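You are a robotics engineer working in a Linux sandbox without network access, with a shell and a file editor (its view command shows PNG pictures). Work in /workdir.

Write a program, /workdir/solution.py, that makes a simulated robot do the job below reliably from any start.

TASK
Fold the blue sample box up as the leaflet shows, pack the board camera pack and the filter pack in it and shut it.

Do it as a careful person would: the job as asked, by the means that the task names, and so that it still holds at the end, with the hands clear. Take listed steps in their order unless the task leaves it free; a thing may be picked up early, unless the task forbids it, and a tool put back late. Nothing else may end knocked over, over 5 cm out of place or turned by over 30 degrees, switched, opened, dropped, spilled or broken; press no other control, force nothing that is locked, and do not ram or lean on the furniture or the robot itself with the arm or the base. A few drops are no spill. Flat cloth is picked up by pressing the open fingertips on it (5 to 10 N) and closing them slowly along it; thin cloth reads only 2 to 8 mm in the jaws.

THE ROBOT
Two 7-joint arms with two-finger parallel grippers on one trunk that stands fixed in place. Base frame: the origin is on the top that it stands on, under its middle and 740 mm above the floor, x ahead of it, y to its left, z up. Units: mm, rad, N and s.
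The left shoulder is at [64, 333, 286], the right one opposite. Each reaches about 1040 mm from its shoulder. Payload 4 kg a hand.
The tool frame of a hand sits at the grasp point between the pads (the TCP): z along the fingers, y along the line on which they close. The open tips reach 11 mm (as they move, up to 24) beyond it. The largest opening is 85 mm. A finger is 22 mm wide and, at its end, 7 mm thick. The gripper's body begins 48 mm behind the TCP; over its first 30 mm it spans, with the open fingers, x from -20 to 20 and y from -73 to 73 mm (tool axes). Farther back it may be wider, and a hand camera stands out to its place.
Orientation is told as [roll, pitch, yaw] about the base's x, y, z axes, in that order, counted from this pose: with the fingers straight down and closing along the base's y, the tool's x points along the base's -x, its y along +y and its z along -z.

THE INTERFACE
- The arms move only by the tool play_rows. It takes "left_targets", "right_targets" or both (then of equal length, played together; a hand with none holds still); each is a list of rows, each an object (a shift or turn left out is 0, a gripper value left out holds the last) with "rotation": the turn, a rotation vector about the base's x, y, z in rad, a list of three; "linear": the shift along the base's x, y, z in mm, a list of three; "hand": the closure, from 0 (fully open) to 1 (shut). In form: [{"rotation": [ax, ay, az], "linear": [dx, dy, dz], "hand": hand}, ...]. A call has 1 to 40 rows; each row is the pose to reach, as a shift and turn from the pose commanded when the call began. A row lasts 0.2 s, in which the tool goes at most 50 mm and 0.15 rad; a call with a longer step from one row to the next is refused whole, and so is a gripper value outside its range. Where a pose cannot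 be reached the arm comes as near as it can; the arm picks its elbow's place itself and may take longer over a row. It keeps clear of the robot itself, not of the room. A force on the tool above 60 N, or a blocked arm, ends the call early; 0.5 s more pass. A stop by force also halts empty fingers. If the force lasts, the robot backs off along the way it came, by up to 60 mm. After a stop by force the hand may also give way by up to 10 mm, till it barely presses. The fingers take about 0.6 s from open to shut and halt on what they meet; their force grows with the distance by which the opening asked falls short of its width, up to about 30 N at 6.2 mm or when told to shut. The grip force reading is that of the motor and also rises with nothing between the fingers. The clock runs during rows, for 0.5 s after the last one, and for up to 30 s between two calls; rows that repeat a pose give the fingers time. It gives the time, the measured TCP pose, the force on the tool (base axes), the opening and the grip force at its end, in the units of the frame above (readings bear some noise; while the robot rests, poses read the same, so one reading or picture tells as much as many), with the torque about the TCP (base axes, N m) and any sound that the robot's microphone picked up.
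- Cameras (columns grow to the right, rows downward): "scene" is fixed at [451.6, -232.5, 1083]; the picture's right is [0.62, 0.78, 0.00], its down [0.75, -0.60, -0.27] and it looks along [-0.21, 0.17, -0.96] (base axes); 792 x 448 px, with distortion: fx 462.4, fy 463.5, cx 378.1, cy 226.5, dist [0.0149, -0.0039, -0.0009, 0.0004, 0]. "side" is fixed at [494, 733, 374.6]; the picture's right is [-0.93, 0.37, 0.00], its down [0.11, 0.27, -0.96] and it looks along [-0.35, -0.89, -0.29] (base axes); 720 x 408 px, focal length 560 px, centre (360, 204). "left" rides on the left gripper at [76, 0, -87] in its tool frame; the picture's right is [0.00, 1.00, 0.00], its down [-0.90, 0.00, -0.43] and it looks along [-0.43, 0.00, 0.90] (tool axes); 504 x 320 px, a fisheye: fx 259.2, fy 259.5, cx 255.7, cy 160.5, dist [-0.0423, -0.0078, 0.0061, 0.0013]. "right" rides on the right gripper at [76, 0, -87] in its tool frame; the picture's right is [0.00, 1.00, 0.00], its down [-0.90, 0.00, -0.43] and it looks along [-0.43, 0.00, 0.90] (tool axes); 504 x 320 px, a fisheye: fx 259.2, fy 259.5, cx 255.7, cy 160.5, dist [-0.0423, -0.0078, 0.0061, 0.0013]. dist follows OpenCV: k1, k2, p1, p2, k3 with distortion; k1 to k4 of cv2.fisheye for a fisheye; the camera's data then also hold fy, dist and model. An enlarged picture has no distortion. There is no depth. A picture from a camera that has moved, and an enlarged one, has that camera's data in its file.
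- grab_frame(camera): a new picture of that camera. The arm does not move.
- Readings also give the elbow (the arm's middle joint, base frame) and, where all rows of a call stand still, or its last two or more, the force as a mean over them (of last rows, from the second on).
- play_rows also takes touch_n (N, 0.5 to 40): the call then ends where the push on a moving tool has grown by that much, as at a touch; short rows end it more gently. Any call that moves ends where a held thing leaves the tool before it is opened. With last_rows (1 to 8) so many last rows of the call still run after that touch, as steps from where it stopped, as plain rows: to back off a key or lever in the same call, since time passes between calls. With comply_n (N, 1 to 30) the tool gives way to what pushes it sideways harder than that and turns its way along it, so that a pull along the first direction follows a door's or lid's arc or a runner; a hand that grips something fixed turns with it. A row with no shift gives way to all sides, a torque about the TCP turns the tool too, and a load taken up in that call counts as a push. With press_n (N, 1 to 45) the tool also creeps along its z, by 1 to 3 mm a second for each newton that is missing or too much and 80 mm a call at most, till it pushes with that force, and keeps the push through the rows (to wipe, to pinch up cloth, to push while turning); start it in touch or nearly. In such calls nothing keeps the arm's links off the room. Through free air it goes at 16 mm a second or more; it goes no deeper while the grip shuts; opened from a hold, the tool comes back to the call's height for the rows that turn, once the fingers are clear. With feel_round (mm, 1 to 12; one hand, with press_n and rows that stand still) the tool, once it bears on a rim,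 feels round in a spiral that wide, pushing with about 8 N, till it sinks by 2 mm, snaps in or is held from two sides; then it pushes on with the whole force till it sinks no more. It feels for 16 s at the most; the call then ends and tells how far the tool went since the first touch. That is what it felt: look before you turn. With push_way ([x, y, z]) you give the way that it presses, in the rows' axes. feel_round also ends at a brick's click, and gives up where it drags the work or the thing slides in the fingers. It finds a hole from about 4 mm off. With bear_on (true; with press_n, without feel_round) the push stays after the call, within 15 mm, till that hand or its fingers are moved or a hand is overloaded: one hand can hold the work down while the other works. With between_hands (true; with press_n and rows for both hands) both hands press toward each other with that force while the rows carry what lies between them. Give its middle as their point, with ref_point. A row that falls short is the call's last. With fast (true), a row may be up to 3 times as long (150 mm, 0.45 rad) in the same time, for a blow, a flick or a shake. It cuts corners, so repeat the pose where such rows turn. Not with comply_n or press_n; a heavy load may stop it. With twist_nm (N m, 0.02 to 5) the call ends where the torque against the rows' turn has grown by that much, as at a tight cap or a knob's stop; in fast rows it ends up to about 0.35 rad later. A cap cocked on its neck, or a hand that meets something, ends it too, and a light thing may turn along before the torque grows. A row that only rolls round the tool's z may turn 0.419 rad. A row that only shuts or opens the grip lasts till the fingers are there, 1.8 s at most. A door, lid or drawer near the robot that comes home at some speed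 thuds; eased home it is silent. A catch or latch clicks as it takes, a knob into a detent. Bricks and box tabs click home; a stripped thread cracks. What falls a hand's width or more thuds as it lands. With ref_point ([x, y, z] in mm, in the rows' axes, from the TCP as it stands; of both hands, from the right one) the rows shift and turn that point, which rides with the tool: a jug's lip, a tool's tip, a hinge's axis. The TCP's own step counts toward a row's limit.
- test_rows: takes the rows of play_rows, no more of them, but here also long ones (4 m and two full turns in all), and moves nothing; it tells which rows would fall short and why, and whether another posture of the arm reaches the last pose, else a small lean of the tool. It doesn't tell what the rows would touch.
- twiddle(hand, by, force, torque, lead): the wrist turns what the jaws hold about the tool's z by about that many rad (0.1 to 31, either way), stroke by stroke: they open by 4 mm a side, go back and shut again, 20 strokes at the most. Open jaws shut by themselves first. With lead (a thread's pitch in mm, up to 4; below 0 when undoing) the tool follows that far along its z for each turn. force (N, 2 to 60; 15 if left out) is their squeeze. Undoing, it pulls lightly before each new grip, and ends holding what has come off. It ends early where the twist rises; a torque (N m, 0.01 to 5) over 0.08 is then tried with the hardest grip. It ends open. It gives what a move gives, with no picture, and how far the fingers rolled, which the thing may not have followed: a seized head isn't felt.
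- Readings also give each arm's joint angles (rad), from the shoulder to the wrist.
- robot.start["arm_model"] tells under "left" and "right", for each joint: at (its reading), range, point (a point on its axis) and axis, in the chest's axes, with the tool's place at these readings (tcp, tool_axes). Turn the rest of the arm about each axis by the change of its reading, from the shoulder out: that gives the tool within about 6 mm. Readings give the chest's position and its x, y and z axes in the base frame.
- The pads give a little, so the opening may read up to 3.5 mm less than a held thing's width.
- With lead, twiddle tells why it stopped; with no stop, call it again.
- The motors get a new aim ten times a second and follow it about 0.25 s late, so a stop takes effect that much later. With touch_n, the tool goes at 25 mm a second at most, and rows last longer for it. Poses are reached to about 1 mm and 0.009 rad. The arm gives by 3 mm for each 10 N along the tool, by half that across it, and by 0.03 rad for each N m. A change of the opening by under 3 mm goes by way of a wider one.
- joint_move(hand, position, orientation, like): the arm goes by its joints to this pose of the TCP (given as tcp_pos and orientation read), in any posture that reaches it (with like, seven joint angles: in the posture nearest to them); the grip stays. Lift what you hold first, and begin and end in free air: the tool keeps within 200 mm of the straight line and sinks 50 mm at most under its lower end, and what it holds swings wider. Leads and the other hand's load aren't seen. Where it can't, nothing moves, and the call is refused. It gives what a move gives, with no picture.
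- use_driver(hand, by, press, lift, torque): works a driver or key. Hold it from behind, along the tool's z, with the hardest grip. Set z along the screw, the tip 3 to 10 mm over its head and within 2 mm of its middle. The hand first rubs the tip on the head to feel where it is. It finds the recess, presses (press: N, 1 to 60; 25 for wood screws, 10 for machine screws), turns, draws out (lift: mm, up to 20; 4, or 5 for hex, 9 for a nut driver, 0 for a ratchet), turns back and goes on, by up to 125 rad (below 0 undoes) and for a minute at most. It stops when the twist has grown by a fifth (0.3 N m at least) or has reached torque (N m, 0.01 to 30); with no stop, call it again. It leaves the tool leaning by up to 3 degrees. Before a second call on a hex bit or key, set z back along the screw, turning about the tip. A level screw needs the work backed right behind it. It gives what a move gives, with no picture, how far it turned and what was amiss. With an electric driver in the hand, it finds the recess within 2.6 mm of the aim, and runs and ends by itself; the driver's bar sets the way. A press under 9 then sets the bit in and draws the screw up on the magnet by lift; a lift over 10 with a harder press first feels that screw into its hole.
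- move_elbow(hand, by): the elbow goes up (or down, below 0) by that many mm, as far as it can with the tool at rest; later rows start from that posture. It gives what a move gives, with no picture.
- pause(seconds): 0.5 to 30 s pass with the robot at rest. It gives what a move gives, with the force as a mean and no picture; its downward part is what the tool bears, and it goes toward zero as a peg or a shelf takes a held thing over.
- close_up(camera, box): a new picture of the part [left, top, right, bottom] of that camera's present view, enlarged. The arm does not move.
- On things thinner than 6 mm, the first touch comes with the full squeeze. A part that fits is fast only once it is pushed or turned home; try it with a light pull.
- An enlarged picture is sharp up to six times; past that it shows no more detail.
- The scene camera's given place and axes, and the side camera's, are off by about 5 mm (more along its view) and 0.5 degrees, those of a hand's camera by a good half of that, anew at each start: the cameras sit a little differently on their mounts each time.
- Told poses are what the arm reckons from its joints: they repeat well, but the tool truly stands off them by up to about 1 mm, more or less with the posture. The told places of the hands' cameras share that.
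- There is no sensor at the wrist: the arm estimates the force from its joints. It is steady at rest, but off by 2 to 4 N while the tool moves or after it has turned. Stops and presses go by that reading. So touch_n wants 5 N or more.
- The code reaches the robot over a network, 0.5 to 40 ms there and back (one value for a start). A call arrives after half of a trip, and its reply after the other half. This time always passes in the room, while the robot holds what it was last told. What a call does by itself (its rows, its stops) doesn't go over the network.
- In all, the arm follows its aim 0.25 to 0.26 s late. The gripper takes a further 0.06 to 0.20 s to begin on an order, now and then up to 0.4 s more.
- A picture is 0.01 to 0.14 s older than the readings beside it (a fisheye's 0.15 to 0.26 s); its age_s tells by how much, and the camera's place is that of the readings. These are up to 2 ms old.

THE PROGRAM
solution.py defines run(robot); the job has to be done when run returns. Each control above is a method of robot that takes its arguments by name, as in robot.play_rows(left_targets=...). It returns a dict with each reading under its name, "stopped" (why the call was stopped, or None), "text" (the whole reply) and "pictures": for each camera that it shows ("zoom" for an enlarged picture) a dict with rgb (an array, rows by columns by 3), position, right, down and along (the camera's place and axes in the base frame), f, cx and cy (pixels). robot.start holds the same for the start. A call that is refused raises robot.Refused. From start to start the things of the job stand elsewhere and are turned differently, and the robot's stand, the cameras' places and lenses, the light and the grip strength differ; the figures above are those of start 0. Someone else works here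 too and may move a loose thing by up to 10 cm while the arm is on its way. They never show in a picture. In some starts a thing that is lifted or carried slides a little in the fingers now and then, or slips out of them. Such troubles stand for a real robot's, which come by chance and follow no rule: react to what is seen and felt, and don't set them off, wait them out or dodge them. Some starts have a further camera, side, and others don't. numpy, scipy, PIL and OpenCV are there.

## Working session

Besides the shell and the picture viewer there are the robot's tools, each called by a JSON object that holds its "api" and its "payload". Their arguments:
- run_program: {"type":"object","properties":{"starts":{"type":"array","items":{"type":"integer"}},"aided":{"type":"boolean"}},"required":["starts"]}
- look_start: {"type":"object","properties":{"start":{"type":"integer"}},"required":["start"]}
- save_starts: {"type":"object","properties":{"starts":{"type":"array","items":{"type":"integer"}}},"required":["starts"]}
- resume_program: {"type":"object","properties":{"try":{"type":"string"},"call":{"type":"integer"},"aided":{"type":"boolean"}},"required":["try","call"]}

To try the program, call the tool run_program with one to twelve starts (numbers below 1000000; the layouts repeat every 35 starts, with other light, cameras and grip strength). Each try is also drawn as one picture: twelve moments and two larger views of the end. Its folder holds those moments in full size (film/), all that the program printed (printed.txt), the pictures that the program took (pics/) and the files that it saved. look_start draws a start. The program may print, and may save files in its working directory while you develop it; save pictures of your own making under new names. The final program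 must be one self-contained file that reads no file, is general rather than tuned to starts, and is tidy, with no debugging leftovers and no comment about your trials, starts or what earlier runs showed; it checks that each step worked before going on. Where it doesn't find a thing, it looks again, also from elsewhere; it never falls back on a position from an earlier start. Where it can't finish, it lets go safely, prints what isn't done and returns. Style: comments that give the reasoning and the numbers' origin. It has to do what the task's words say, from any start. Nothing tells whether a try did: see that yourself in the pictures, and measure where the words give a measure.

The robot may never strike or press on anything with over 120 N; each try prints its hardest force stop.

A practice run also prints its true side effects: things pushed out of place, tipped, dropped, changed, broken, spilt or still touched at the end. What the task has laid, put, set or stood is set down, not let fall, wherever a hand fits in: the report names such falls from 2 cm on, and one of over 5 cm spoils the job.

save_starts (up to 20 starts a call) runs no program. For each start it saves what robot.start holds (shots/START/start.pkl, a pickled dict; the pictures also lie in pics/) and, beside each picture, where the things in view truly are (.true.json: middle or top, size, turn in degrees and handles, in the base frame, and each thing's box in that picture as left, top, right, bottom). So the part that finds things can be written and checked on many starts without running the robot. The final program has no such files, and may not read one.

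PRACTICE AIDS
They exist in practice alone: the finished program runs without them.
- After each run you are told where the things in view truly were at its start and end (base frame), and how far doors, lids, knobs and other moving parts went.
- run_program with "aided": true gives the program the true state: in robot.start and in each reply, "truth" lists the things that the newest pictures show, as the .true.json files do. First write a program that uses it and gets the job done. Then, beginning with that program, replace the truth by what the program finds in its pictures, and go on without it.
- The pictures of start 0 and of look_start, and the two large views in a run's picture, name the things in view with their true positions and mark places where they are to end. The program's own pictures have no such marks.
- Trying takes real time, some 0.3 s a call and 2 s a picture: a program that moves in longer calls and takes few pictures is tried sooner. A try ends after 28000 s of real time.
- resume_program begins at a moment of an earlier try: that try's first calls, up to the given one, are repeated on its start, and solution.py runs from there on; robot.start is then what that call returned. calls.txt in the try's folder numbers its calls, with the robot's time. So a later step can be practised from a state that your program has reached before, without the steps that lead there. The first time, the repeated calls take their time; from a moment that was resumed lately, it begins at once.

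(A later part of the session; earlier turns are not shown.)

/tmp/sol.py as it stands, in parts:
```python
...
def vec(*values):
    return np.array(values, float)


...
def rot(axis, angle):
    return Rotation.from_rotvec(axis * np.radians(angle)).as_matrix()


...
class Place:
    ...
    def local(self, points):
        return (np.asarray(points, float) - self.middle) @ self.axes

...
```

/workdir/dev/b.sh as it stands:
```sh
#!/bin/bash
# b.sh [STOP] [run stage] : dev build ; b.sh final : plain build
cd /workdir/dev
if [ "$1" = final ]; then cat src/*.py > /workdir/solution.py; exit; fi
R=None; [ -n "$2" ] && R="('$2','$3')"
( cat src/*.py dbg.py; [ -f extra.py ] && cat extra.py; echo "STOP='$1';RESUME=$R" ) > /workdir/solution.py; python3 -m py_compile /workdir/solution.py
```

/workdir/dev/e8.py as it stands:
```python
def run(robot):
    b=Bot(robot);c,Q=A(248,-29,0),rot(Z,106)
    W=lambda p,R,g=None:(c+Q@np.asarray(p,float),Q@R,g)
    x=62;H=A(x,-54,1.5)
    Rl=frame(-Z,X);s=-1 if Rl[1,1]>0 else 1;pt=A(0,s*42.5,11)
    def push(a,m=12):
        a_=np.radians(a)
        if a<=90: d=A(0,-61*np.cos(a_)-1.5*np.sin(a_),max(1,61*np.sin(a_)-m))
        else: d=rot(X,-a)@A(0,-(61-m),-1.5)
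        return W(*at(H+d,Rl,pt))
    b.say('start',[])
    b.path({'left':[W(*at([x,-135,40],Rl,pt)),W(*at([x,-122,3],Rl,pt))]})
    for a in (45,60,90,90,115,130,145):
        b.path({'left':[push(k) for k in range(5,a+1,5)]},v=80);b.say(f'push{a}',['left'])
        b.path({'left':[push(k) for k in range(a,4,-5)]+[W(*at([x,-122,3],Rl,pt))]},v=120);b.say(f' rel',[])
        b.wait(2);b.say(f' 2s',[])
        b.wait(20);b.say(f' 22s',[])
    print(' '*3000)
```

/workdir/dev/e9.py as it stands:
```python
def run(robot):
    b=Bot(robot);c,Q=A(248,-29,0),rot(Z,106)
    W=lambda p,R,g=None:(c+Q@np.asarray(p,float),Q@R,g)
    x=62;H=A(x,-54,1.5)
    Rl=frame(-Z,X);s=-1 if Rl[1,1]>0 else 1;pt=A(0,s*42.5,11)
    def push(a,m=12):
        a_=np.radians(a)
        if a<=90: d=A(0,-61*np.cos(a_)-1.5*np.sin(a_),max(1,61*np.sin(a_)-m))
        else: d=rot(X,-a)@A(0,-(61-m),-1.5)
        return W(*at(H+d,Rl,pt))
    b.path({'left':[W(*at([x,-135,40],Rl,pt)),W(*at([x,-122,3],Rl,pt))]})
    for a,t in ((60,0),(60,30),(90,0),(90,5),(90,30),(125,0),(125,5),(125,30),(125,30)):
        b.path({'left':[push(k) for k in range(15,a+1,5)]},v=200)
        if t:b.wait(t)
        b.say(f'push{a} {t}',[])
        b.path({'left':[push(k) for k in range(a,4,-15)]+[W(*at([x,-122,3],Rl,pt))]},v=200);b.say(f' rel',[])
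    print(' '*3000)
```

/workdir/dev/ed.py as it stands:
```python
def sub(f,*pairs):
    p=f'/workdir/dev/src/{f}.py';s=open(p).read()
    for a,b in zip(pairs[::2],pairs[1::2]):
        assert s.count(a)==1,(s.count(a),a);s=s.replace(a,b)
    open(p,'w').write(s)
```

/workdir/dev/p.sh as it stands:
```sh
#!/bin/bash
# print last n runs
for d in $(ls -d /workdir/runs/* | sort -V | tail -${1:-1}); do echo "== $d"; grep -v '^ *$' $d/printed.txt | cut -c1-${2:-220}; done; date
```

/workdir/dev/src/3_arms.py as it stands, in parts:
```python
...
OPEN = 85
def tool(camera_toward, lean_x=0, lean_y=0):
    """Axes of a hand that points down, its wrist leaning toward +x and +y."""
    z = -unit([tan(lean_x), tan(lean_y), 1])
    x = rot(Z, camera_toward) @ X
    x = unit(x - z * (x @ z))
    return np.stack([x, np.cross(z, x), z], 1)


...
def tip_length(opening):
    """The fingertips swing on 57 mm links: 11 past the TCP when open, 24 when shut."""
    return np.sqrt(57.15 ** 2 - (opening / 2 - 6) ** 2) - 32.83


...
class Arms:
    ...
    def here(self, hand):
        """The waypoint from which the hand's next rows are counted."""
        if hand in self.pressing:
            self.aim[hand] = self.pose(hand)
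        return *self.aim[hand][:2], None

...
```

{"api": "run_program", "payload": {"starts": [32], "aided": true}}

```text
start 32: the program ran to its end; ended at 134 s after 64 calls; force stops 0; side effects: sample box is still touched; picture: runs/036_start32/film.png
truly, at the start (base frame, mm): blue sample box middle [251.0, -30.0, 2.0], turned 104.0 degrees; board camera pack middle [208.0, -333.0, 10.0], turned -120.0 degrees; blue sample box inside top [247.0, -31.0, 3.0], turned 104.0 degrees; filter pack middle [81.0, 159.0, 9.0], turned 98.0 degrees; blue sample box front wall middle [333.0, -10.0, 2.0], turned to 0.0 degrees (shut 90.0, open 0.0); blue sample box right front ear middle [307.0, 95.0, 2.0], turned to -0.0 degrees (shut 90.0, open 0.0); blue sample box left front ear middle [357.0, -116.0, 2.0], turned to -0.0 degrees (shut 90.0, open 0.0)
truly, at the end (base frame, mm): blue sample box middle [218.0, -14.0, 2.0], turned 104.0 degrees; board camera pack middle [243.0, -372.0, 10.0], turned 180.0 degrees; blue sample box inside top [214.0, -15.0, 3.0], turned 104.0 degrees; filter pack middle [245.0, 372.0, 9.0], turned 180.0 degrees; blue sample box back wall middle [136.0, -34.0, 2.0], turned to 0.0 degrees (shut 90.0, open 0.0); blue sample box right front ear middle [273.0, 111.0, 2.0], turned to 0.2 degrees (shut 90.0, open 0.0); blue sample box left outer wall middle [246.0, -130.0, 2.0], turned to 0.2 degrees (shut 90.0, open 0.0); blue sample box front wall middle [300.0, 6.0, 2.0], turned to 0.2 degrees (shut 90.0, open 0.0); blue sample box left back ear middle [163.0, -139.0, 2.0], turned to 0.1 degrees (shut 90.0, open 0.0); blue sample box right outer wall middle [190.0, 101.0, 2.0], turned to 0.1 degrees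 (shut 90.0, open 0.0); blue sample box right wall top middle [181.0, 134.0, 2.0], turned to -0.1 degrees (shut 90.0, open 0.0); blue sample box left wall top middle [254.0, -163.0, 2.0], turned to 0.1 degrees (shut 90.0, open 0.0); blue sample box left front ear middle [324.0, -100.0, 2.0], turned to 0.0 degrees (shut 90.0, open 0.0); blue sample box right inner wall middle [174.0, 167.0, 2.0], turned to -0.0 degrees (shut 90.0, open 0.0); blue sample box lid middle [55.0, -54.0, 2.0], turned to -0.0 degrees (shut 90.0, open 0.0); blue sample box left inner wall middle [262.0, -195.0, 2.0], turned to 0.0 degrees (shut 90.0, open 0.0)
truly, parts that move: blue sample box front wall turns from 90 (shut) to 0 (open) degrees: 0 at the start, 0 to 0.2 on the way, 0.2 at the end; blue sample box right front ear turns from 90 (shut) to 0 (open) degrees: -0 at the start, -0 to 0.2 on the way, 0.2 at the end; blue sample box left front ear turns from 90 (shut) to 0 (open) degrees: -0 at the start, -0 to -0 on the way, 0 at the end; blue sample box left inner wall turns from 90 (shut) to 0 (open) degrees: 0 at the start, 0 to 0 on the way, 0 at the end; blue sample box left wall top turns from 90 (shut) to 0 (open) degrees: 0 at the start, 0 to 0.1 on the way, 0.1 at the end; blue sample box left outer wall turns from 90 (shut) to 0 (open) degrees: -0 at the start, -0 to 0.3 on the way, 0.2 at the end; blue sample box left back ear turns from 90 (shut) to 0 (open) degrees: 0 at the start, 0 to 0.1 on the way, 0.1 at the end; blue sample box right inner wall turns from 90 (shut) to 0 (open) degrees: 0 at the start, 0 to 0 on the way, -0 at the end
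```

```bash
cd /workdir/dev; ./p.sh; tail -15 /workdir/runs/036*/trace.txt | cut -c1-230; ls /workdir/runs/036*
```

```text
== /workdir/runs/036_start32
[0] == get_ready real0 t=0 box(251 -30 2)104,0 
  [10] locate True (252.2 -30.3 103.5) err(1.2 -0.3 -0.5) f538
  [10] spot board  True (208 -335 -120) ('(208 -333 10)', -120.0)
  [10] spot filter True (81 159 98) ('(81 159 9)', 98.0)
  [13] spot board  True (209 -333 -120) ('(208 -333 10)', -120.0)
  [25] spot filter True (81 158 99) ('(81 159 9)', 98.0)
[34] == square_up real139 t=79 box(251 -30 2)104,0 
   [40] >> stopped in row 3 (left hand): the held thing left the tool; the commanded pose is now the measured one
  [44] locate True (218.4 -14.9 103.7) err(0.4 -0.9 -0.3) f226
  [50] locate True (217.6 -14.1 103.6) err(-0.4 -0.1 -0.4) f421
[50] == front_wall_up real194 t=106 box(218 -14 2)104,0 
FAILED Trouble('the left hand did not get hold of the front wall') ['run:1636', 'front_wall_up:1519', 'raise_front:1163', 'grasp:620']
[64] END real252 t=133 L(255 60 61) F(0 0 0) o0 R(203 -56 28) F(-5 -2 40) o0 box(218 -14 2)104,0 
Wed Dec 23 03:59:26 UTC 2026
50 grab_frame square_up:1118/calibrate:826/look:757 t=106 L(279 111 200) F(-6 3 1) o85 R(280 -110 200) F(-2 -2 0) o85 box(218 -14 2)104,0 
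51 play_rows front_wall_up:1519/raise_front:1151/hover:725 t=107 L(310 150 245) F(-6 2 1) o85 R(280 -111 200) F(-1 -1 1) o85 box(218 -14 2)104,0 
52 play_rows front_wall_up:1519/raise_front:1153/pin:739 t=111 L(309 151 245) F(-6 2 1) o85 R(203 -56 36) F(1 -0 2) o0 box(218 -14 2)104,0 
53 play_rows pin:740/touch:624/shift:611 t=112 L(309 151 245) F(-6 2 1) o85 R(203 -56 28) F(-2 -1 1) o0 box(218 -14 2)104,0 
54 play_rows raise_front:1153/pin:741/press:629 t=114 L(309 151 245) F(-6 2 1) o85 R(203 -56 28) F(-4 -3 42) o0 box(218 -14 2)104,0 
55 play_rows front_wall_up:1519/raise_front:1155/lift_front_edge:1137 t=118 L(284 48 19) F(-3 1 1) o85 R(203 -56 28) F(-5 -3 42) o0 box(218 -14 2)104,0 
56 play_rows lift_front_edge:1138/touch:624/shift:611 t=119 L(285 48 14) F(0 -0 0) o85 R(203 -56 28) F(-5 -3 42) o0 box(218 -14 2)104,0 
57 play_rows raise_front:1155/lift_front_edge:1139/shift:611 t=120 L(274 46 14) F(2 -0 0) o85 R(203 -56 28) F(-5 -3 42) o0 box(218 -14 2)104,0 
58 play_rows _run_code:88/front_wall_up:1519/raise_front:1156 t=122 L(327 77 24) F(0 -0 2) o0 R(203 -56 28) F(-5 -3 41) o0 box(218 -14 2)104,0 
59 play_rows _run_code:88/front_wall_up:1519/raise_front:1157 t=125 L(240 56 66) F(1 -2 0) o0 R(203 -56 28) F(-4 -3 41) o0 box(218 -14 2)104,0 
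60 pause front_wall_up:1519/raise_front:1158/wait:532 t=129 L(240 56 66) F(1 -2 0) o0 R(203 -56 28) F(-5 -3 41) o0 box(218 -14 2)104,0 
61 play_rows _run_code:88/front_wall_up:1519/raise_front:1160 t=131 L(259 61 106) F(2 -0 -0) o60 R(203 -56 28) F(-5 -3 40) o0 box(218 -14 2)104,0 
62 play_rows _run_code:88/front_wall_up:1519/raise_front:1162 t=132 L(255 59 60) F(-0 0 1) o60 R(203 -56 28) F(-5 -3 40) o0 box(218 -14 2)104,0 
63 play_rows raise_front:1163/grasp:618/set_jaws:615 t=133 L(255 60 61) F(0 0 0) o0 R(203 -56 28) F(-5 -2 40) o0 box(218 -14 2)104,0 
64 grab_frame _run_module_as_main:203/_run_code:88/look:757 t=133 L(255 60 61) F(0 0 0) o0 R(203 -56 28) F(-5 -2 40) o0 box(218 -14 2)104,0 
calls.txt
film
film.png
loc010.pkl
loc044.pkl
loc050.pkl
pics
printed.txt
solution.py
st_front_wall_up.pkl
st_get_ready.pkl
st_square_up.pkl
trace.txt
```

View /workdir/runs/036_start32/film.png

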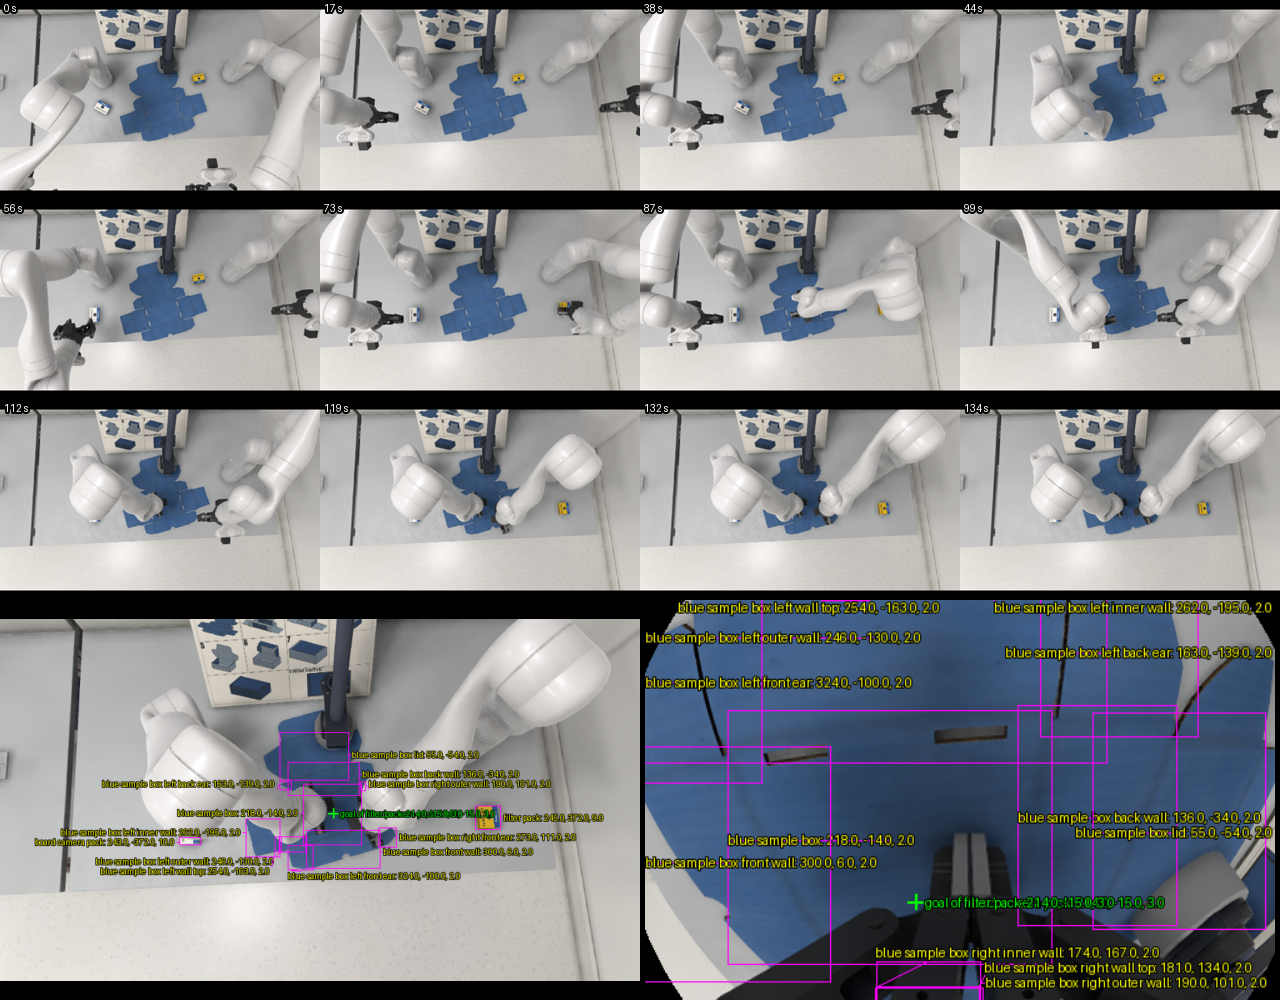

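```bash
cd /workdir/dev; cat steps.py | head -60; grep -n "lift\|def " e8.py e9.py e10.py | head -40
```

```text
HAND={1:'left',-1:'right'}
def swing_pose(b,th):
    F=A(62,54,1.5)+rot(X,-th)@A(0,-108,0);R=rot(X,-min(th,20))
    return b.W(F+R@A(0,0,35),R@DOWN)
def over_back(b):
    W=b.W;R=tool(180,0,8)
    P=lambda a,x,L,m,R=R:W(behind(A(x,54,1.5),Y,a,L,m,R),R,1)
    s=behind(A(-97,54,1.5),Y,33,154,20,R)+A(0,12,0)
    b.mv('right',W(s+A(-40,-10,110),R,1),W(s+A(-8,0,60),R),W(s,R));b.look('scene');b.say('behind',['right'])
    b.mv('right',*[P(a,-97,154,20) for a in range(33,94,5)],v=100);b.look('scene');b.say('lid93',['right'])
    b.mv('right',*[P(a,-97,154,20) for a in range(98,119,5)],P(122,-55,150,20),v=100);b.say('lid122',['right'])
    b.mv('right',P(125,-30,65,15),v=100);b.say('slid',['right'])
    b.mv('right',*[P(a,-30,65,15) for a in range(130,159,4)],v=40);b.wait(6);b.look('scene');b.look('side');b.say('pressed',['right'])
    b.mv('right',P(140,-30,65,15),P(125,-30,65,15),P(122,-55,150,20),P(110,-97,154,20),P(95,-97,154,20),P(78,-97,154,20),v=120)
    b.by('right',[0,-30,90]);b.look('scene');b.say('back up',[])
def over_front(b):
    W=b.W;R=tool(180,0,-14)
    P=lambda a,R=R:W(behind(A(-30,-54,1.5),-Y,a,61,15,R),R,1)
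    b.mv('right',W([-190,60,250],tool(180)),W([-150,-90,200],R),W([-30,-115,90],R),P(50))
    b.mv('right',*[P(a) for a in range(60,131,10)],v=120);b.mv('right',*[P(a) for a in range(134,159,4)],v=40);b.wait(6);b.say('pressed',['right'])
    b.mv('right',*[P(a) for a in range(140,69,-10)],v=120);b.by('right',[0,0,70]);b.look('scene');b.say('front up',[])
def hold_front(b,s):
    h=HAND[s];R=side_tool(s,0,12,0);p=A(s*38,-54,35)
    b.mv(h,b.W(p-70*R[:,2],R,G(45)),b.W(p,R));b.grip(h,1);b.say('hold',[h])
def ear(b,s,t,peak=150):
    h=HAND[s];P=lambda e,g=None:b.W(*earpose(s,t,e),g);p,R=earpose(s,t,-16)
    if t>0: b.mv(h,b.W(p+A(s*60,-60,90),R,1),b.W(p+A(s*25,6,0),R),b.W(p+A(0,6,0),R))
    else: b.mv(h,b.W(p+A(0,-8,70),R,1),b.W(p+A(0,-8,0),R))
    b.say('ear at',[h])
    b.mv(h,*[P(e) for e in range(-16,45,10)],v=80);b.look('scene');b.say('ear44',[h])
    b.mv(h,*[P(e) for e in np.linspace(54,peak,10)],v=80);b.wait(6);b.look('scene');b.say('earpeak',[h])
    b.mv(h,*[P(e) for e in np.linspace(peak-15,70,6)],v=120);p,R=b.cmd[h];b.go(h,p-80*R[:,2]);b.say('ear rest',[])
def WT(b,tip,R,w,g=None): return b.W(tip,R,g,pt=(0,0,tiplen(w)))
def hold_front2(b,s):
    h=HAND[s];R=side_tool(s,0,20,0);p=A(s*46,-54,35)
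    b.mv(h,b.W(p-80*R[:,2],R,G(45)),b.W(p,R));b.grip(h,1);b.say('hold',[h]);return b.cmd[h]
def nudge(b,s):
    h=HAND[s];R=side_tool(s,0,0,8)
    P=lambda a:b.W(behind(A(s*97,54,1.5),Y,a,154,20,R),R,1)
    p=behind(A(s*97,54,1.5),Y,70,154,20,R)
    b.mv(h,b.W([s*190,20,200],R,1),b.W(p+A(s*80,0,0),R),P(70));b.mv(h,P(80),P(90),P(96),v=80);b.look('scene');b.say('nudged',[h])
    b.mv(h,P(80),P(70),b.W(p+A(s*80,0,0),R),b.W([s*190,20,200],R,1));b.look('scene');b.say('after',[])
def roll(b,h,s,top=45):
    p0,R0_=b.cmd[h];o=b.c+b.Q@A(s*88,0,0)
    def P(th): Rr=rot(b.Q@Y,s*th);return (o+Rr@(p0-o),Rr@R0_)
    b.mv(h,*[P(t) for t in range(5,top+1,5)],v=100);b.wait(4);b.say('rolled',[h])
    b.mv(h,*[P(t) for t in range(top-5,-1,-5)],v=100);b.look('scene');b.say('unrolled',[h])
def side(b,s):
    h=HAND[s];R=side_tool(s,-90,0,-14)
    def P(x,z,w=50,g=None): return WT(b,[s*(x+7+w/2),-4,z],R,w,g)
    def Pa(a): a=np.radians(a);return P(89.5+131*np.cos(a),max(8,131*np.sin(a)-15))
    b.mv(h,P(235,130,g=G(50)),P(235,10));b.say('flap at',[h])
    b.mv(h,*[Pa(a) for a in range(10,91,10)],v=120)
    def Pb(a): a=np.radians(a);r=np.interp(a,(0,np.pi/2),(53,50));return P(88-r*np.sin(a)+1.5*np.cos(a),63+r*np.cos(a)+1.5*np.sin(a))
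    b.mv(h,*[Pb(a) for a in range(10,51,10)],v=60)
    b.mv(h,*[Pb(a) for a in range(60,91,10)],v=60);b.look('scene');b.say('B90',[h])
    b.mv(h,P(36,55),P(36,32),v=40)
    b.mv(h,*[P(84-w,30,w,G(w)) for w in (45,40,35,30,25,20,15)],v=40);b.look('scene');b.say('D',[h])
    b.mv(h,*[P(72.5,30,11,G(11))]*3);b.look('scene');b.say('E11',[h])
    b.mv(h,*[P(72.5,30,11,G(8))]*3);b.look('scene');b.say('E8',[h])
e8.py:1:def run(robot):
e8.py:6:    def push(a,m=12):
e9.py:1:def run(robot):
e9.py:6:    def push(a,m=12):
e10.py:1:def run(robot):
e10.py:6:    def push(a,m=12):
e10.py:19:    def hold(a,g): return W(*at(H+rot(X,-a)@A(0,-35,0),rot(X,90-a)@Rl,[0,0,24]),g)
```

```bash
cd /workdir/dev; cat e6.py e7.py e8.py; grep -v '^ *$' /workdir/runs/014*/printed.txt | cut -c1-200 | head -50
```

```text
def run(robot):
    b=Bot(robot);c,Q=A(251,-30,0),rot(Z,104)
    W=lambda p,R,g=None:(c+Q@np.asarray(p,float),Q@R,g)
    b.by('left',Q@A(0,-5,10))
    b.path({'right':[b.cmd['right']]*8},press_n=42,bear_on=True)
    x=62;H=A(x,-54,1.5)
    for tilt,pre,v,top in ((3,3,40,16),(3,5,40,16),(3,5,150,16),(10,5,150,16),(3,5,150,30),(3,5,150,45)):
        Rl=rot(X,tilt)@frame(-Z,X);s=-1 if Rl[1,1]>0 else 1;pt=A(0,s*42.5,11)
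        b.path({'left':[W(*at([x,-121,10],Rl,pt))]})
        b.by('left',[0,0,-15],touch_n=5,v=15)
        b.by('left',Q@A(0,12,0),touch_n=6,v=10)
        b.by('left',Q@A(0,pre,0));
        p,R=b.cmd['left'];P=Q.T@(p+R@pt-c);b.say(f'{tilt,pre,v,top} P{fm(P)}',['left'])
        b.path({'left':[W(*at(H+rot(X,-a)@(P-H),Rl,pt)) for a in np.linspace(0,top,2+top//12)[1:]]},v=v);b.say(f'  arc',['left'])
        b.wait(1);b.say(f'  wait',['left'])
        b.by('left',Q@A(0,-35,0));b.say('  off',[])
        if b.truth()['front wall']['now']>4:break
    print(' '*3000)
def run(robot):
    b=Bot(robot);c,Q=A(248,-29,0),rot(Z,106)
    W=lambda p,R,g=None:(c+Q@np.asarray(p,float),Q@R,g)
    x=62;H=A(x,-54,1.5)
    Rl=frame(-Z,X);s=-1 if Rl[1,1]>0 else 1;pt=A(0,s*42.5,11)
    def push(a,m=12):
        a_=np.radians(a)
        if a<=90: d=A(0,-61*np.cos(a_)-1.5*np.sin(a_),max(1,61*np.sin(a_)-m))
        else: d=rot(X,-a)@A(0,-(61-m),-1.5)
        return W(*at(H+d,Rl,pt))
    b.path({'left':[W(*at([x,-135,40],Rl,pt)),W(*at([x,-122,6],Rl,pt))]})
    lo=15
    for a in (60,90,105,115,130):
        b.path({'left':[push(k) for k in range(lo,a+1,5)]},v=50);b.say(f'push{a}',['left'])
        lo=a-40
        b.path({'left':[push(k) for k in range(a,lo-1,-5)]},v=50);b.say(f' rel',[])
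        if a==115: b.wait(30);b.say(f' 30s',[])
    b.by('left',[0,0,60])
    # grasp, bend back to 90 rest
    def hold(a,g): return W(*at(H+rot(X,-a)@A(0,-35,0),rot(X,90-a)@Rl,[0,0,24]),g)
    a=b.truth()['front wall']['now']
    b.path({'left':[W(*at(H+A(0,10,90),Rl,[0,0,24]),G(40)),hold(a,G(40))]});b.grip('left',1);b.say('grasp',['left'])
    b.path({'left':[hold(k,1) for k in (95,85,75,66)]});b.say('back',['left'])
    b.grip('left',G(70));b.say('rel',['left'])
    b.path({'left':[hold(90,G(70))]});b.grip('left',1)
    b.by('right',[0,0,120]);b.go('right',[330,-250,200])
    p,R=b.cmd['left'];T=rot(Z,90)@Q.T
    b.go('left',A(280,0,0)+T@(p-c),T@R,v=80);b.say('moved',['left'])
    b.grip('left',G(60));b.by('left',[0,0,100]);b.go('left',[330,250,200]);b.look('scene');b.say('end')
    print(' '*3000)
def run(robot):
    b=Bot(robot);c,Q=A(248,-29,0),rot(Z,106)
    W=lambda p,R,g=None:(c+Q@np.asarray(p,float),Q@R,g)
    x=62;H=A(x,-54,1.5)
    Rl=frame(-Z,X);s=-1 if Rl[1,1]>0 else 1;pt=A(0,s*42.5,11)
    def push(a,m=12):
        a_=np.radians(a)
        if a<=90: d=A(0,-61*np.cos(a_)-1.5*np.sin(a_),max(1,61*np.sin(a_)-m))
        else: d=rot(X,-a)@A(0,-(61-m),-1.5)
        return W(*at(H+d,Rl,pt))
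    b.say('start',[])
    b.path({'left':[W(*at([x,-135,40],Rl,pt)),W(*at([x,-122,3],Rl,pt))]})
    for a in (45,60,90,90,115,130,145):
        b.path({'left':[push(k) for k in range(5,a+1,5)]},v=80);b.say(f'push{a}',['left'])
        b.path({'left':[push(k) for k in range(a,4,-5)]+[W(*at([x,-122,3],Rl,pt))]},v=120);b.say(f' rel',[])
        b.wait(2);b.say(f' 2s',[])
        b.wait(20);b.say(f' 22s',[])
    print(' '*3000)
[6] (3, 3, 40, 16) P(61.5 -111.6 0.4) t=33 L e(2.7 0.7 0.2) F(6.5 -0.3 -1.9) o85 box(251 -29 2)104,0 F=1
[7]   arc t=34 L e(-0.0 -0.1 -0.3) F(0.9 -0.2 -1.1) o85 box(251 -29 2)104,0 
[8]   wait t=36 L e(-0.0 0.1 -0.3) F(1.1 0.0 -1.2) o85 box(251 -29 2)104,0 
[9]   off t=36 box(251 -29 2)104,0 
[13] (3, 5, 40, 16) P(62.4 -109.6 0.6) t=41 L e(4.3 1.0 -0.1) F(8.8 3.9 -1.4) o85 box(250 -29 2)104,0 
[14]   arc t=42 L e(3.6 1.3 -1.2) F(7.8 3.2 -2.5) o86 box(250 -29 2)104,0 F=14
[15]   wait t=44 L e(3.5 1.4 -1.1) F(7.7 3.2 -2.5) o85 box(250 -29 2)104,0 F=14
[16]   off t=44 box(250 -29 2)104,0 
[20] (3, 5, 150, 16) P(61.9 -108.6 0.6) t=49 L e(4.5 1.3 0.1) F(8.2 2.0 0.3) o86 box(250 -29 2)104,0 
[21]   arc t=50 L e(3.7 1.8 -1.4) F(5.5 2.7 -2.8) o85 box(250 -29 2)105,0 F=13
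[22]   wait t=52 L e(3.6 1.9 -1.4) F(5.4 2.5 -2.8) o85 box(250 -29 2)105,0 F=13
[23]   off t=53 box(250 -29 2)105,0 
[27] (10, 5, 150, 16) P(62.4 -107.8 1.1) t=58 L e(4.4 0.8 -0.2) F(7.9 0.6 -1.3) o85 box(250 -29 2)105,0 
[28]   arc t=59 L e(3.9 1.1 -1.0) F(8.0 1.2 -4.2) o86 box(249 -29 2)105,0 F=14
[29]   wait t=60 L e(3.8 1.2 -1.1) F(7.7 1.2 -4.0) o86 box(249 -29 2)105,0 F=14
[30]   off t=61 box(249 -29 2)105,0 
[34] (3, 5, 150, 30) P(61.7 -107.7 0.8) t=66 L e(4.4 1.1 0.0) F(8.9 3.6 -1.1) o86 box(249 -29 2)105,0 
[35]   arc t=67 L e(-0.5 0.4 -1.0) F(-0.3 0.9 -1.3) o85 box(249 -29 2)105,0 F=4
[36]   wait t=69 L e(-0.1 0.3 -1.0) F(0.0 0.7 -1.3) o85 box(249 -29 2)105,0 F=4
[37]   off t=70 box(249 -29 2)105,0 F=4
[41] (3, 5, 150, 45) P(62.2 -103.8 0.4) t=74 L e(6.7 2.3 0.8) F(10.3 3.7 1.7) o86 box(249 -29 2)105,0 F=5
[42]   arc t=76 L e(5.7 2.2 0.8) F(8.4 5.2 3.2) o86 box(248 -29 2)106,0 F=42
[43]   wait t=77 L e(5.6 2.2 0.8) F(8.3 5.2 3.1) o86 box(248 -29 2)106,0 F=42
[44]   off t=78 box(248 -29 2)106,0 F=18
```

```bash
cd /workdir/dev; cat > /tmp/e.py <<'EOF'
from ed import sub
sub('5_fold','''        arms, axes = self.arms, tool(0)
        pad = vec(0, OPEN / 2, 0)       # from the outer pad to the middle of the open jaws
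''','''        # Tilted by 3.5, the inner finger clears the card while the outer one is on the table.
        arms, axes = self.arms, rot(X, 3.5) @ tool(0)
        pad = rot(X, 3.5) @ vec(0, OPEN / 2, 0)     # from the outer pad to the jaws' middle
''',
'''        edge = self.box.local(arms.here("left")[0]) - pad - tip_length(OPEN) * Z
''','''        edge = self.box.local(arms.here("left")[0]) + tip_length(OPEN) * axes[:, 2] - pad
''')
EOF
PYTHONPATH=. python3 /tmp/e.py; ./b.sh '' 036 front_wall_up
```

```text
(no output)
```

{"api": "resume_program", "payload": {"try": "036_start32", "call": 50, "aided": true}}

```text
start 32: the program ran to its end; ended at 240 s after 59 calls; force stops 0; side effects: sample box front is still touched; picture: runs/037_start32/film.png
truly, at the start (base frame, mm): blue sample box middle [251.0, -30.0, 2.0], turned 104.0 degrees; board camera pack middle [208.0, -333.0, 10.0], turned -120.0 degrees; blue sample box inside top [247.0, -31.0, 3.0], turned 104.0 degrees; filter pack middle [81.0, 159.0, 9.0], turned 98.0 degrees; blue sample box front wall middle [333.0, -10.0, 2.0], turned to 0.0 degrees (shut 90.0, open 0.0); blue sample box right front ear middle [307.0, 95.0, 2.0], turned to -0.0 degrees (shut 90.0, open 0.0); blue sample box left front ear middle [357.0, -116.0, 2.0], turned to -0.0 degrees (shut 90.0, open 0.0)
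truly, at the end (base frame, mm): blue sample box middle [152.0, 15.0, 2.0], turned 69.0 degrees; board camera pack middle [243.0, -372.0, 10.0], turned 180.0 degrees; blue sample box inside top [149.0, 16.0, 4.0], turned 69.0 degrees; filter pack middle [245.0, 372.0, 9.0], turned 180.0 degrees; blue sample box right front ear middle [267.0, 88.0, 12.0], turned to 0.2 degrees (shut 90.0, open 0.0); blue sample box front wall middle [229.0, -14.0, 12.0], turned to 20.8 degrees (shut 90.0, open 0.0); blue sample box right outer wall middle [195.0, 126.0, 2.0], turned to 0.1 degrees (shut 90.0, open 0.0); blue sample box right wall top middle [206.0, 158.0, 2.0], turned to -0.1 degrees (shut 90.0, open 0.0); blue sample box right inner wall middle [218.0, 189.0, 2.0], turned to 0.1 degrees (shut 90.0, open 0.0); blue sample box right back ear middle [132.0, 138.0, 31.0], turned to -15.3 degrees (shut 90.0, open 0.0); blue sample box back wall middle [100.0, 35.0, 33.0], turned to 85.2 degrees (shut 90.0, open 0.0); blue sample box right lid wing middle [130.0, 130.0, 116.0], turned to 0.1 degrees (shut 90.0, open 0.0); blue sample box left front ear middle [190.0, -115.0, 12.0], turned to 0.0 degrees (shut 90.0, open 0.0); blue sample box lid middle [95.0, 37.0, 116.0], turned to 1.0 degrees (shut 90.0, open 0.0); blue sample box left outer wall middle [110.0, -96.0, 2.0], turned to 0.0 degrees (shut 90.0, open 0.0); blue sample box tuck flap middle [91.0, 38.0, 195.0], turned to 0.8 degrees (shut 90.0, open 0.0)
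truly, parts that move: blue sample box front wall turns from 90 (shut) to 0 (open) degrees: 0 at the start, -8.3 to 120 on the way, 20.8 at the end; blue sample box right front ear turns from 90 (shut) to 0 (open) degrees: -0 at the start, -0 to 0.2 on the way, 0.2 at the end; blue sample box left front ear turns from 90 (shut) to 0 (open) degrees: -0 at the start, -0 to -0 on the way, 0 at the end; blue sample box left inner wall turns from 90 (shut) to 0 (open) degrees: 0 at the start, 0 to 0 on the way, 0 at the end; blue sample box left wall top turns from 90 (shut) to 0 (open) degrees: 0 at the start, 0 to 0.1 on the way, 0 at the end; blue sample box left outer wall turns from 90 (shut) to 0 (open) degrees: -0 at the start, -0.7 to 0.4 on the way, 0 at the end; blue sample box left back ear turns from 90 (shut) to 0 (open) degrees: 0 at the start, -36.4 to 0.9 on the way, -15.3 at the end; blue sample box right inner wall turns from 90 (shut) to 0 (open) degrees: 0 at the start, -0.1 to 0.2 on the way, 0.1 at the end
```

```bash
cd /workdir/dev; cat > t.sh <<'EOF'
#!/bin/bash
# t.sh from to [run] : trace lines
d=$(ls -d /workdir/runs/${3}* | sort -V | tail -1)
awk -v a=$1 -v b=$2 '$1>=a && $1<=b' $d/trace.txt | sed -E 's/play_rows //; s/_run_code:88\///; s/:[0-9]+//g; s/ t=[0-9]+//' | cut -c1-${W:-200}
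EOF
chmod +x t.sh; ./p.sh; ./t.sh 51 120
```

```text
== /workdir/runs/037_start32
[50] == front_wall_up real0 t=106 box(218 -14 2)104,0 
[67] == crease_back real67 t=138 box(217 -14 2)103,0 F=89
[87] == walls_up real154 t=182 box(228 -1 2)93,0 F=38 B=58
  [90] locate True (227.6 -0.4 93.2) err(-0.4 0.6 0.2) f90
[106] == left_ears real244 t=236 box(144 13 2)70,0 F=24 B=86 rbe=-15 L=1 lw=1
FAILED Trouble('the left hand did not get hold of the front wall') ['run:1637', 'left_ears:1527', 'hold_front:1259', 'grasp:620']
[109] END real249 t=240 L(282 45 50) F(-2 -1 1) o0 R(310 -150 245) F(-0 -1 2) o85 box(152 15 2)69,1 F=21 B=85 rbe=-15 L=1
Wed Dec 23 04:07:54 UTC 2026
51 front_wall_up/raise_front/hover L(310 150 245) F(-6 1 0) o85 R(280 -111 200) F(-1 -1 2) o85 box(218 -14 2)104,0 
52 front_wall_up/raise_front/pin L(310 151 245) F(-6 2 1) o85 R(203 -56 36) F(0 -0 -0) o0 box(218 -14 2)104,0 
53 pin/touch/shift L(310 151 245) F(-6 2 1) o85 R(203 -56 28) F(-1 -0 2) o0 box(218 -14 2)104,0 
54 raise_front/pin/press L(310 151 245) F(-6 2 0) o85 R(202 -56 28) F(-3 -3 43) o0 box(218 -14 2)104,0 
55 front_wall_up/raise_front/lift_front_edge L(285 49 22) F(-3 2 2) o85 R(202 -56 28) F(-3 -3 44) o0 box(218 -14 2)104,0 
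56 lift_front_edge/touch/shift L(284 49 13) F(-1 0 -0) o85 R(202 -56 28) F(-4 -2 43) o0 box(218 -14 2)104,0 
57 raise_front/lift_front_edge/shift L(278 46 14) F(2 0 1) o85 R(202 -56 28) F(-4 -3 43) o0 box(218 -14 2)104,0 
58 raise_front/lift_front_edge/shift L(278 46 14) F(11 4 -0) o86 R(202 -56 28) F(-4 -3 43) o0 box(218 -14 2)104,0 F=1
59 front_wall_up/raise_front/lift_front_edge L(262 43 54) F(7 4 3) o86 R(202 -56 28) F(-4 -3 42) o0 box(217 -14 2)104,0 F=42
60 raise_front/lift_front_edge/shift L(287 49 53) F(-2 -1 1) o85 R(202 -56 28) F(-4 -3 42) o0 box(217 -14 2)104,0 F=16
61 front_wall_up/raise_front L(327 77 25) F(-0 -1 2) o0 R(202 -56 28) F(-4 -3 42) o0 box(217 -14 2)104,0 F=16
62 front_wall_up/raise_front L(241 55 66) F(4 1 3) o0 R(202 -56 28) F(-5 -4 43) o0 box(217 -14 2)104,0 F=120
63 pause front_wall_up/raise_front/wait L(241 55 66) F(4 1 3) o0 R(202 -56 28) F(-5 -3 42) o0 box(217 -14 2)104,0 F=120
64 front_wall_up/raise_front L(259 60 105) F(0 -0 0) o60 R(202 -56 28) F(-4 -3 41) o0 box(217 -14 2)104,0 F=67
65 front_wall_up/raise_front L(255 58 60) F(-1 0 2) o60 R(202 -56 28) F(-5 -3 42) o0 box(217 -14 2)104,0 F=67
66 raise_front/grasp/set_jaws L(255 58 60) F(-1 -1 0) o3 R(202 -56 28) F(-4 -2 42) o0 box(217 -14 2)104,0 F=90
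67 front_wall_up/raise_front/shift L(255 59 60) F(-1 -1 1) o3 R(203 -55 74) F(-1 -1 -1) o0 box(217 -14 2)103,0 F=89
68 crease_back/carry L(316 62 60) F(-3 -1 2) o3 R(203 -55 74) F(-0 -0 -0) o0 box(261 0 2)90,0 F=89
69 crease_back/pin L(316 62 61) F(-1 -1 1) o3 R(154 -69 26) F(0 -1 18) o0 box(261 0 2)90,0 F=89 lw=1
70 pin/touch/shift L(316 62 61) F(-1 -1 1) o3 R(154 -70 27) F(-1 1 3) o0 box(261 1 2)90,0 F=89 lw=1
71 crease_back/pin/press L(316 62 61) F(-0 -1 2) o3 R(154 -70 26) F(-2 -1 15) o0 box(261 1 2)90,0 F=89 lw=1
72 _run_module_as_main/crease_back L(198 63 164) F(2 1 3) o3 R(154 -69 27) F(-3 -2 14) o0 box(213 2 55)91,82 F=29 B=82 L=2 lw=1
73 _run_module_as_main/crease_back L(257 62 140) F(-3 -0 2) o3 R(154 -69 26) F(-1 -2 16) o0 box(242 1 43)90,49 F=61 B=49 L=1 lw=1
74 crease_back/shift L(257 62 140) F(-3 -1 1) o3 R(154 -70 51) F(-1 -0 -1) o0 box(242 1 43)90,49 F=61 B=48 lw=1
75 _run_module_as_main/crease_back L(257 62 140) F(-2 -1 1) o3 R(152 -111 109) F(-0 1 -2) o0 box(242 1 44)90,49 F=61 B=48 lw=1
76 _run_module_as_main/crease_back L(295 87 140) F(-3 -1 1) o3 R(150 -80 89) F(0 -0 1) o0 box(277 26 45)90,46 F=64 B=44 L=1 lw=1
77 crease_back/pin L(295 87 140) F(-2 -1 1) o3 R(123 -76 30) F(-1 -0 -1) o0 box(277 26 45)90,46 F=64 B=44 L=1 lw=1
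78 pin/touch/shift L(295 87 139) F(-2 -1 2) o3 R(123 -75 27) F(0 -1 1) o0 box(277 26 44)90,46 F=64 B=43 L=3
79 crease_back/pin/press L(294 87 139) F(-2 -1 1) o3 R(123 -75 26) F(0 -2 15) o0 box(277 26 44)90,46 F=64 B=43 L=3
80 _run_module_as_main/crease_back L(167 87 152) F(-5 0 16) o3 R(122 -75 27) F(-0 -1 15) o0 box(214 26 49)90,118 F=-8 B=118
81 pause crease_back/wait L(167 87 152) F(-5 0 15) o3 R(123 -75 27) F(-0 -1 15) o0 box(214 26 49)90,119 F=-8 B=118
82 _run_module_as_main/crease_back L(255 87 161) F(-4 -2 -0) o3 R(123 -75 27) F(-0 -1 14) o0 box(257 26 55)90,71 F=39 B=69 L=2
83 _run_module_as_main/crease_back L(255 87 161) F(-3 -1 0) o3 R(239 -216 248) F(-0 2 -0) o0 box(258 26 55)90,71 F=39 B=69 L=2
84 _run_module_as_main/crease_back L(304 62 61) F(-2 -2 4) o3 R(240 -216 249) F(1 2 0) o0 box(250 1 2)90,0 F=89 B=58
85 pause crease_back/wait L(304 62 61) F(-2 -3 4) o3 R(240 -216 249) F(0 1 0) o0 box(250 1 2)90,0 F=89 B=58
86 crease_back/let_go/set_jaws L(304 62 60) F(-1 -2 1) o85 R(240 -216 249) F(0 1 0) o0 box(228 -1 2)93,0 F=38 B=58
87 crease_back/let_go L(304 63 131) F(-2 -2 -1) o85 R(240 -216 249) F(1 1 -0) o0 box(228 -1 2)93,0 F=38 B=58
88 walls_up/measure/hover L(310 151 245) F(-4 -1 0) o85 R(310 -150 240) F(-2 -2 1) o85 box(228 -1 2)93,0 F=38
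89 grab_frame walls_up/measure/look L(310 151 245) F(-4 -1 0) o85 R(310 -150 240) F(-2 -2 1) o85 box(228 -1 2)93,0 F=38
90 grab_frame walls_up/measure/look L(310 151 245) F(-4 -1 0) o85 R(310 -150 240) F(-2 -2 1) o85 box(228 -1 2)93,0 F=38
91 walls_up/stand_walls/pin L(225 200 35) F(-0 -0 0) o0 R(310 -151 240) F(-2 -1 1) o85 box(228 -1 2)93,0 F=38 B=58
92 pin/touch/shift L(225 200 27) F(0 2 3) o0 R(310 -151 240) F(-2 -1 1) o85 box(228 0 2)93,0 F=38 B=58
93 stand_walls/pin/press L(225 199 26) F(0 2 30) o0 R(310 -151 240) F(-2 -1 1) o85 box(228 0 2)93,0 F=38 B=58
94 walls_up/stand_walls/stand_back_wall L(225 199 26) F(0 2 30) o0 R(55 -107 114) F(1 -2 -1) o0 box(228 0 2)93,0 F=38 B=58
95 walls_up/stand_walls/stand_back_wall L(225 199 26) F(0 2 30) o0 R(192 -32 66) F(-1 1 0) o0 box(228 0 2)93,0 F=38 B=123 lw=1
96 walls_up/stand_walls/stand_back_wall L(225 199 26) F(0 2 30) o0 R(207 -32 53) F(-11 -5 27) o0 box(228 0 2)93,0 F=38 B=143 rbe=-11 lbe=-11 lw=1
97 pause stand_walls/stand_back_wall/wait L(225 199 26) F(0 2 30) o0 R(210 -31 48) F(-4 -1 11) o0 box(228 0 2)93,0 F=38 B=151 rbe=-36 lbe=-36 lw=1
98 walls_up/stand_walls/stand_back_wall L(225 199 26) F(0 2 30) o0 R(138 -103 155) F(2 0 -1) o0 box(229 0 2)94,0 B=88 rbe=-15 lbe=-15 L=2 lw=1
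99 stand_walls/stand_back_wall/shift L(225 199 26) F(0 2 30) o0 R(138 -133 245) F(1 0 -0) o0 box(229 0 2)94,0 F=38 B=88 rbe=-15 lbe=-15 L=2 lw=1
100 walls_up/stand_walls/stand_front_wall L(225 199 26) F(-0 2 30) o0 R(339 -24 50) F(4 -2 1) o0 box(226 -1 2)93,0 F=26 B=87 rbe=-15 L=1
101 walls_up/stand_walls/stand_front_wall L(222 200 26) F(-3 4 29) o0 R(270 -29 60) F(3 -2 3) o0 box(164 7 2)76,0 F=38 B=87 rbe=-15 L=1
102 walls_up/stand_walls/stand_front_wall L(222 200 26) F(-4 4 29) o0 R(255 -29 41) F(4 -2 2) o0 box(144 13 2)71,0 F=20 B=86 rbe=-15 L=1
103 pause stand_walls/stand_front_wall/wait L(222 200 26) F(-4 3 30) o0 R(255 -29 41) F(4 -2 2) o0 box(143 13 2)70,0 F=20 B=86 rbe=-15 L=1
104 walls_up/stand_walls/stand_front_wall L(222 200 26) F(-4 3 30) o0 R(312 -26 138) F(0 -0 -1) o0 box(143 13 2)70,0 F=24 B=86 rbe=-15 L=1
105 stand_walls/stand_front_wall/hover L(222 200 26) F(-4 3 30) o0 R(310 -151 245) F(-0 0 0) o85 box(143 13 2)70,0 F=24 B=86 rbe=-15 L=1 lw=1
106 walls_up/stand_walls/shift L(226 199 127) F(-1 -1 -2) o0 R(310 -150 245) F(-1 -1 2) o85 box(144 13 2)70,0 F=24 B=86 rbe=-15 L=1 lw=1
107 left_ears/hold_front L(283 44 50) F(-2 -1 1) o44 R(310 -150 245) F(-1 -1 3) o85 box(144 13 2)70,0 F=24 B=86 rbe=-15 L=1
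108 hold_front/grasp/set_jaws L(282 45 50) F(-2 -1 1) o0 R(310 -150 245) F(-0 -1 2) o85 box(152 15 2)69,1 F=21 B=85 rbe=-15 L=1
109 grab_frame _run_module_as_main/look L(282 45 50) F(-2 -1 1) o0 R(310 -150 245) F(-0 -1 2) o85 box(152 15 2)69,1 F=21 B=85 rbe=-15 L=1
```

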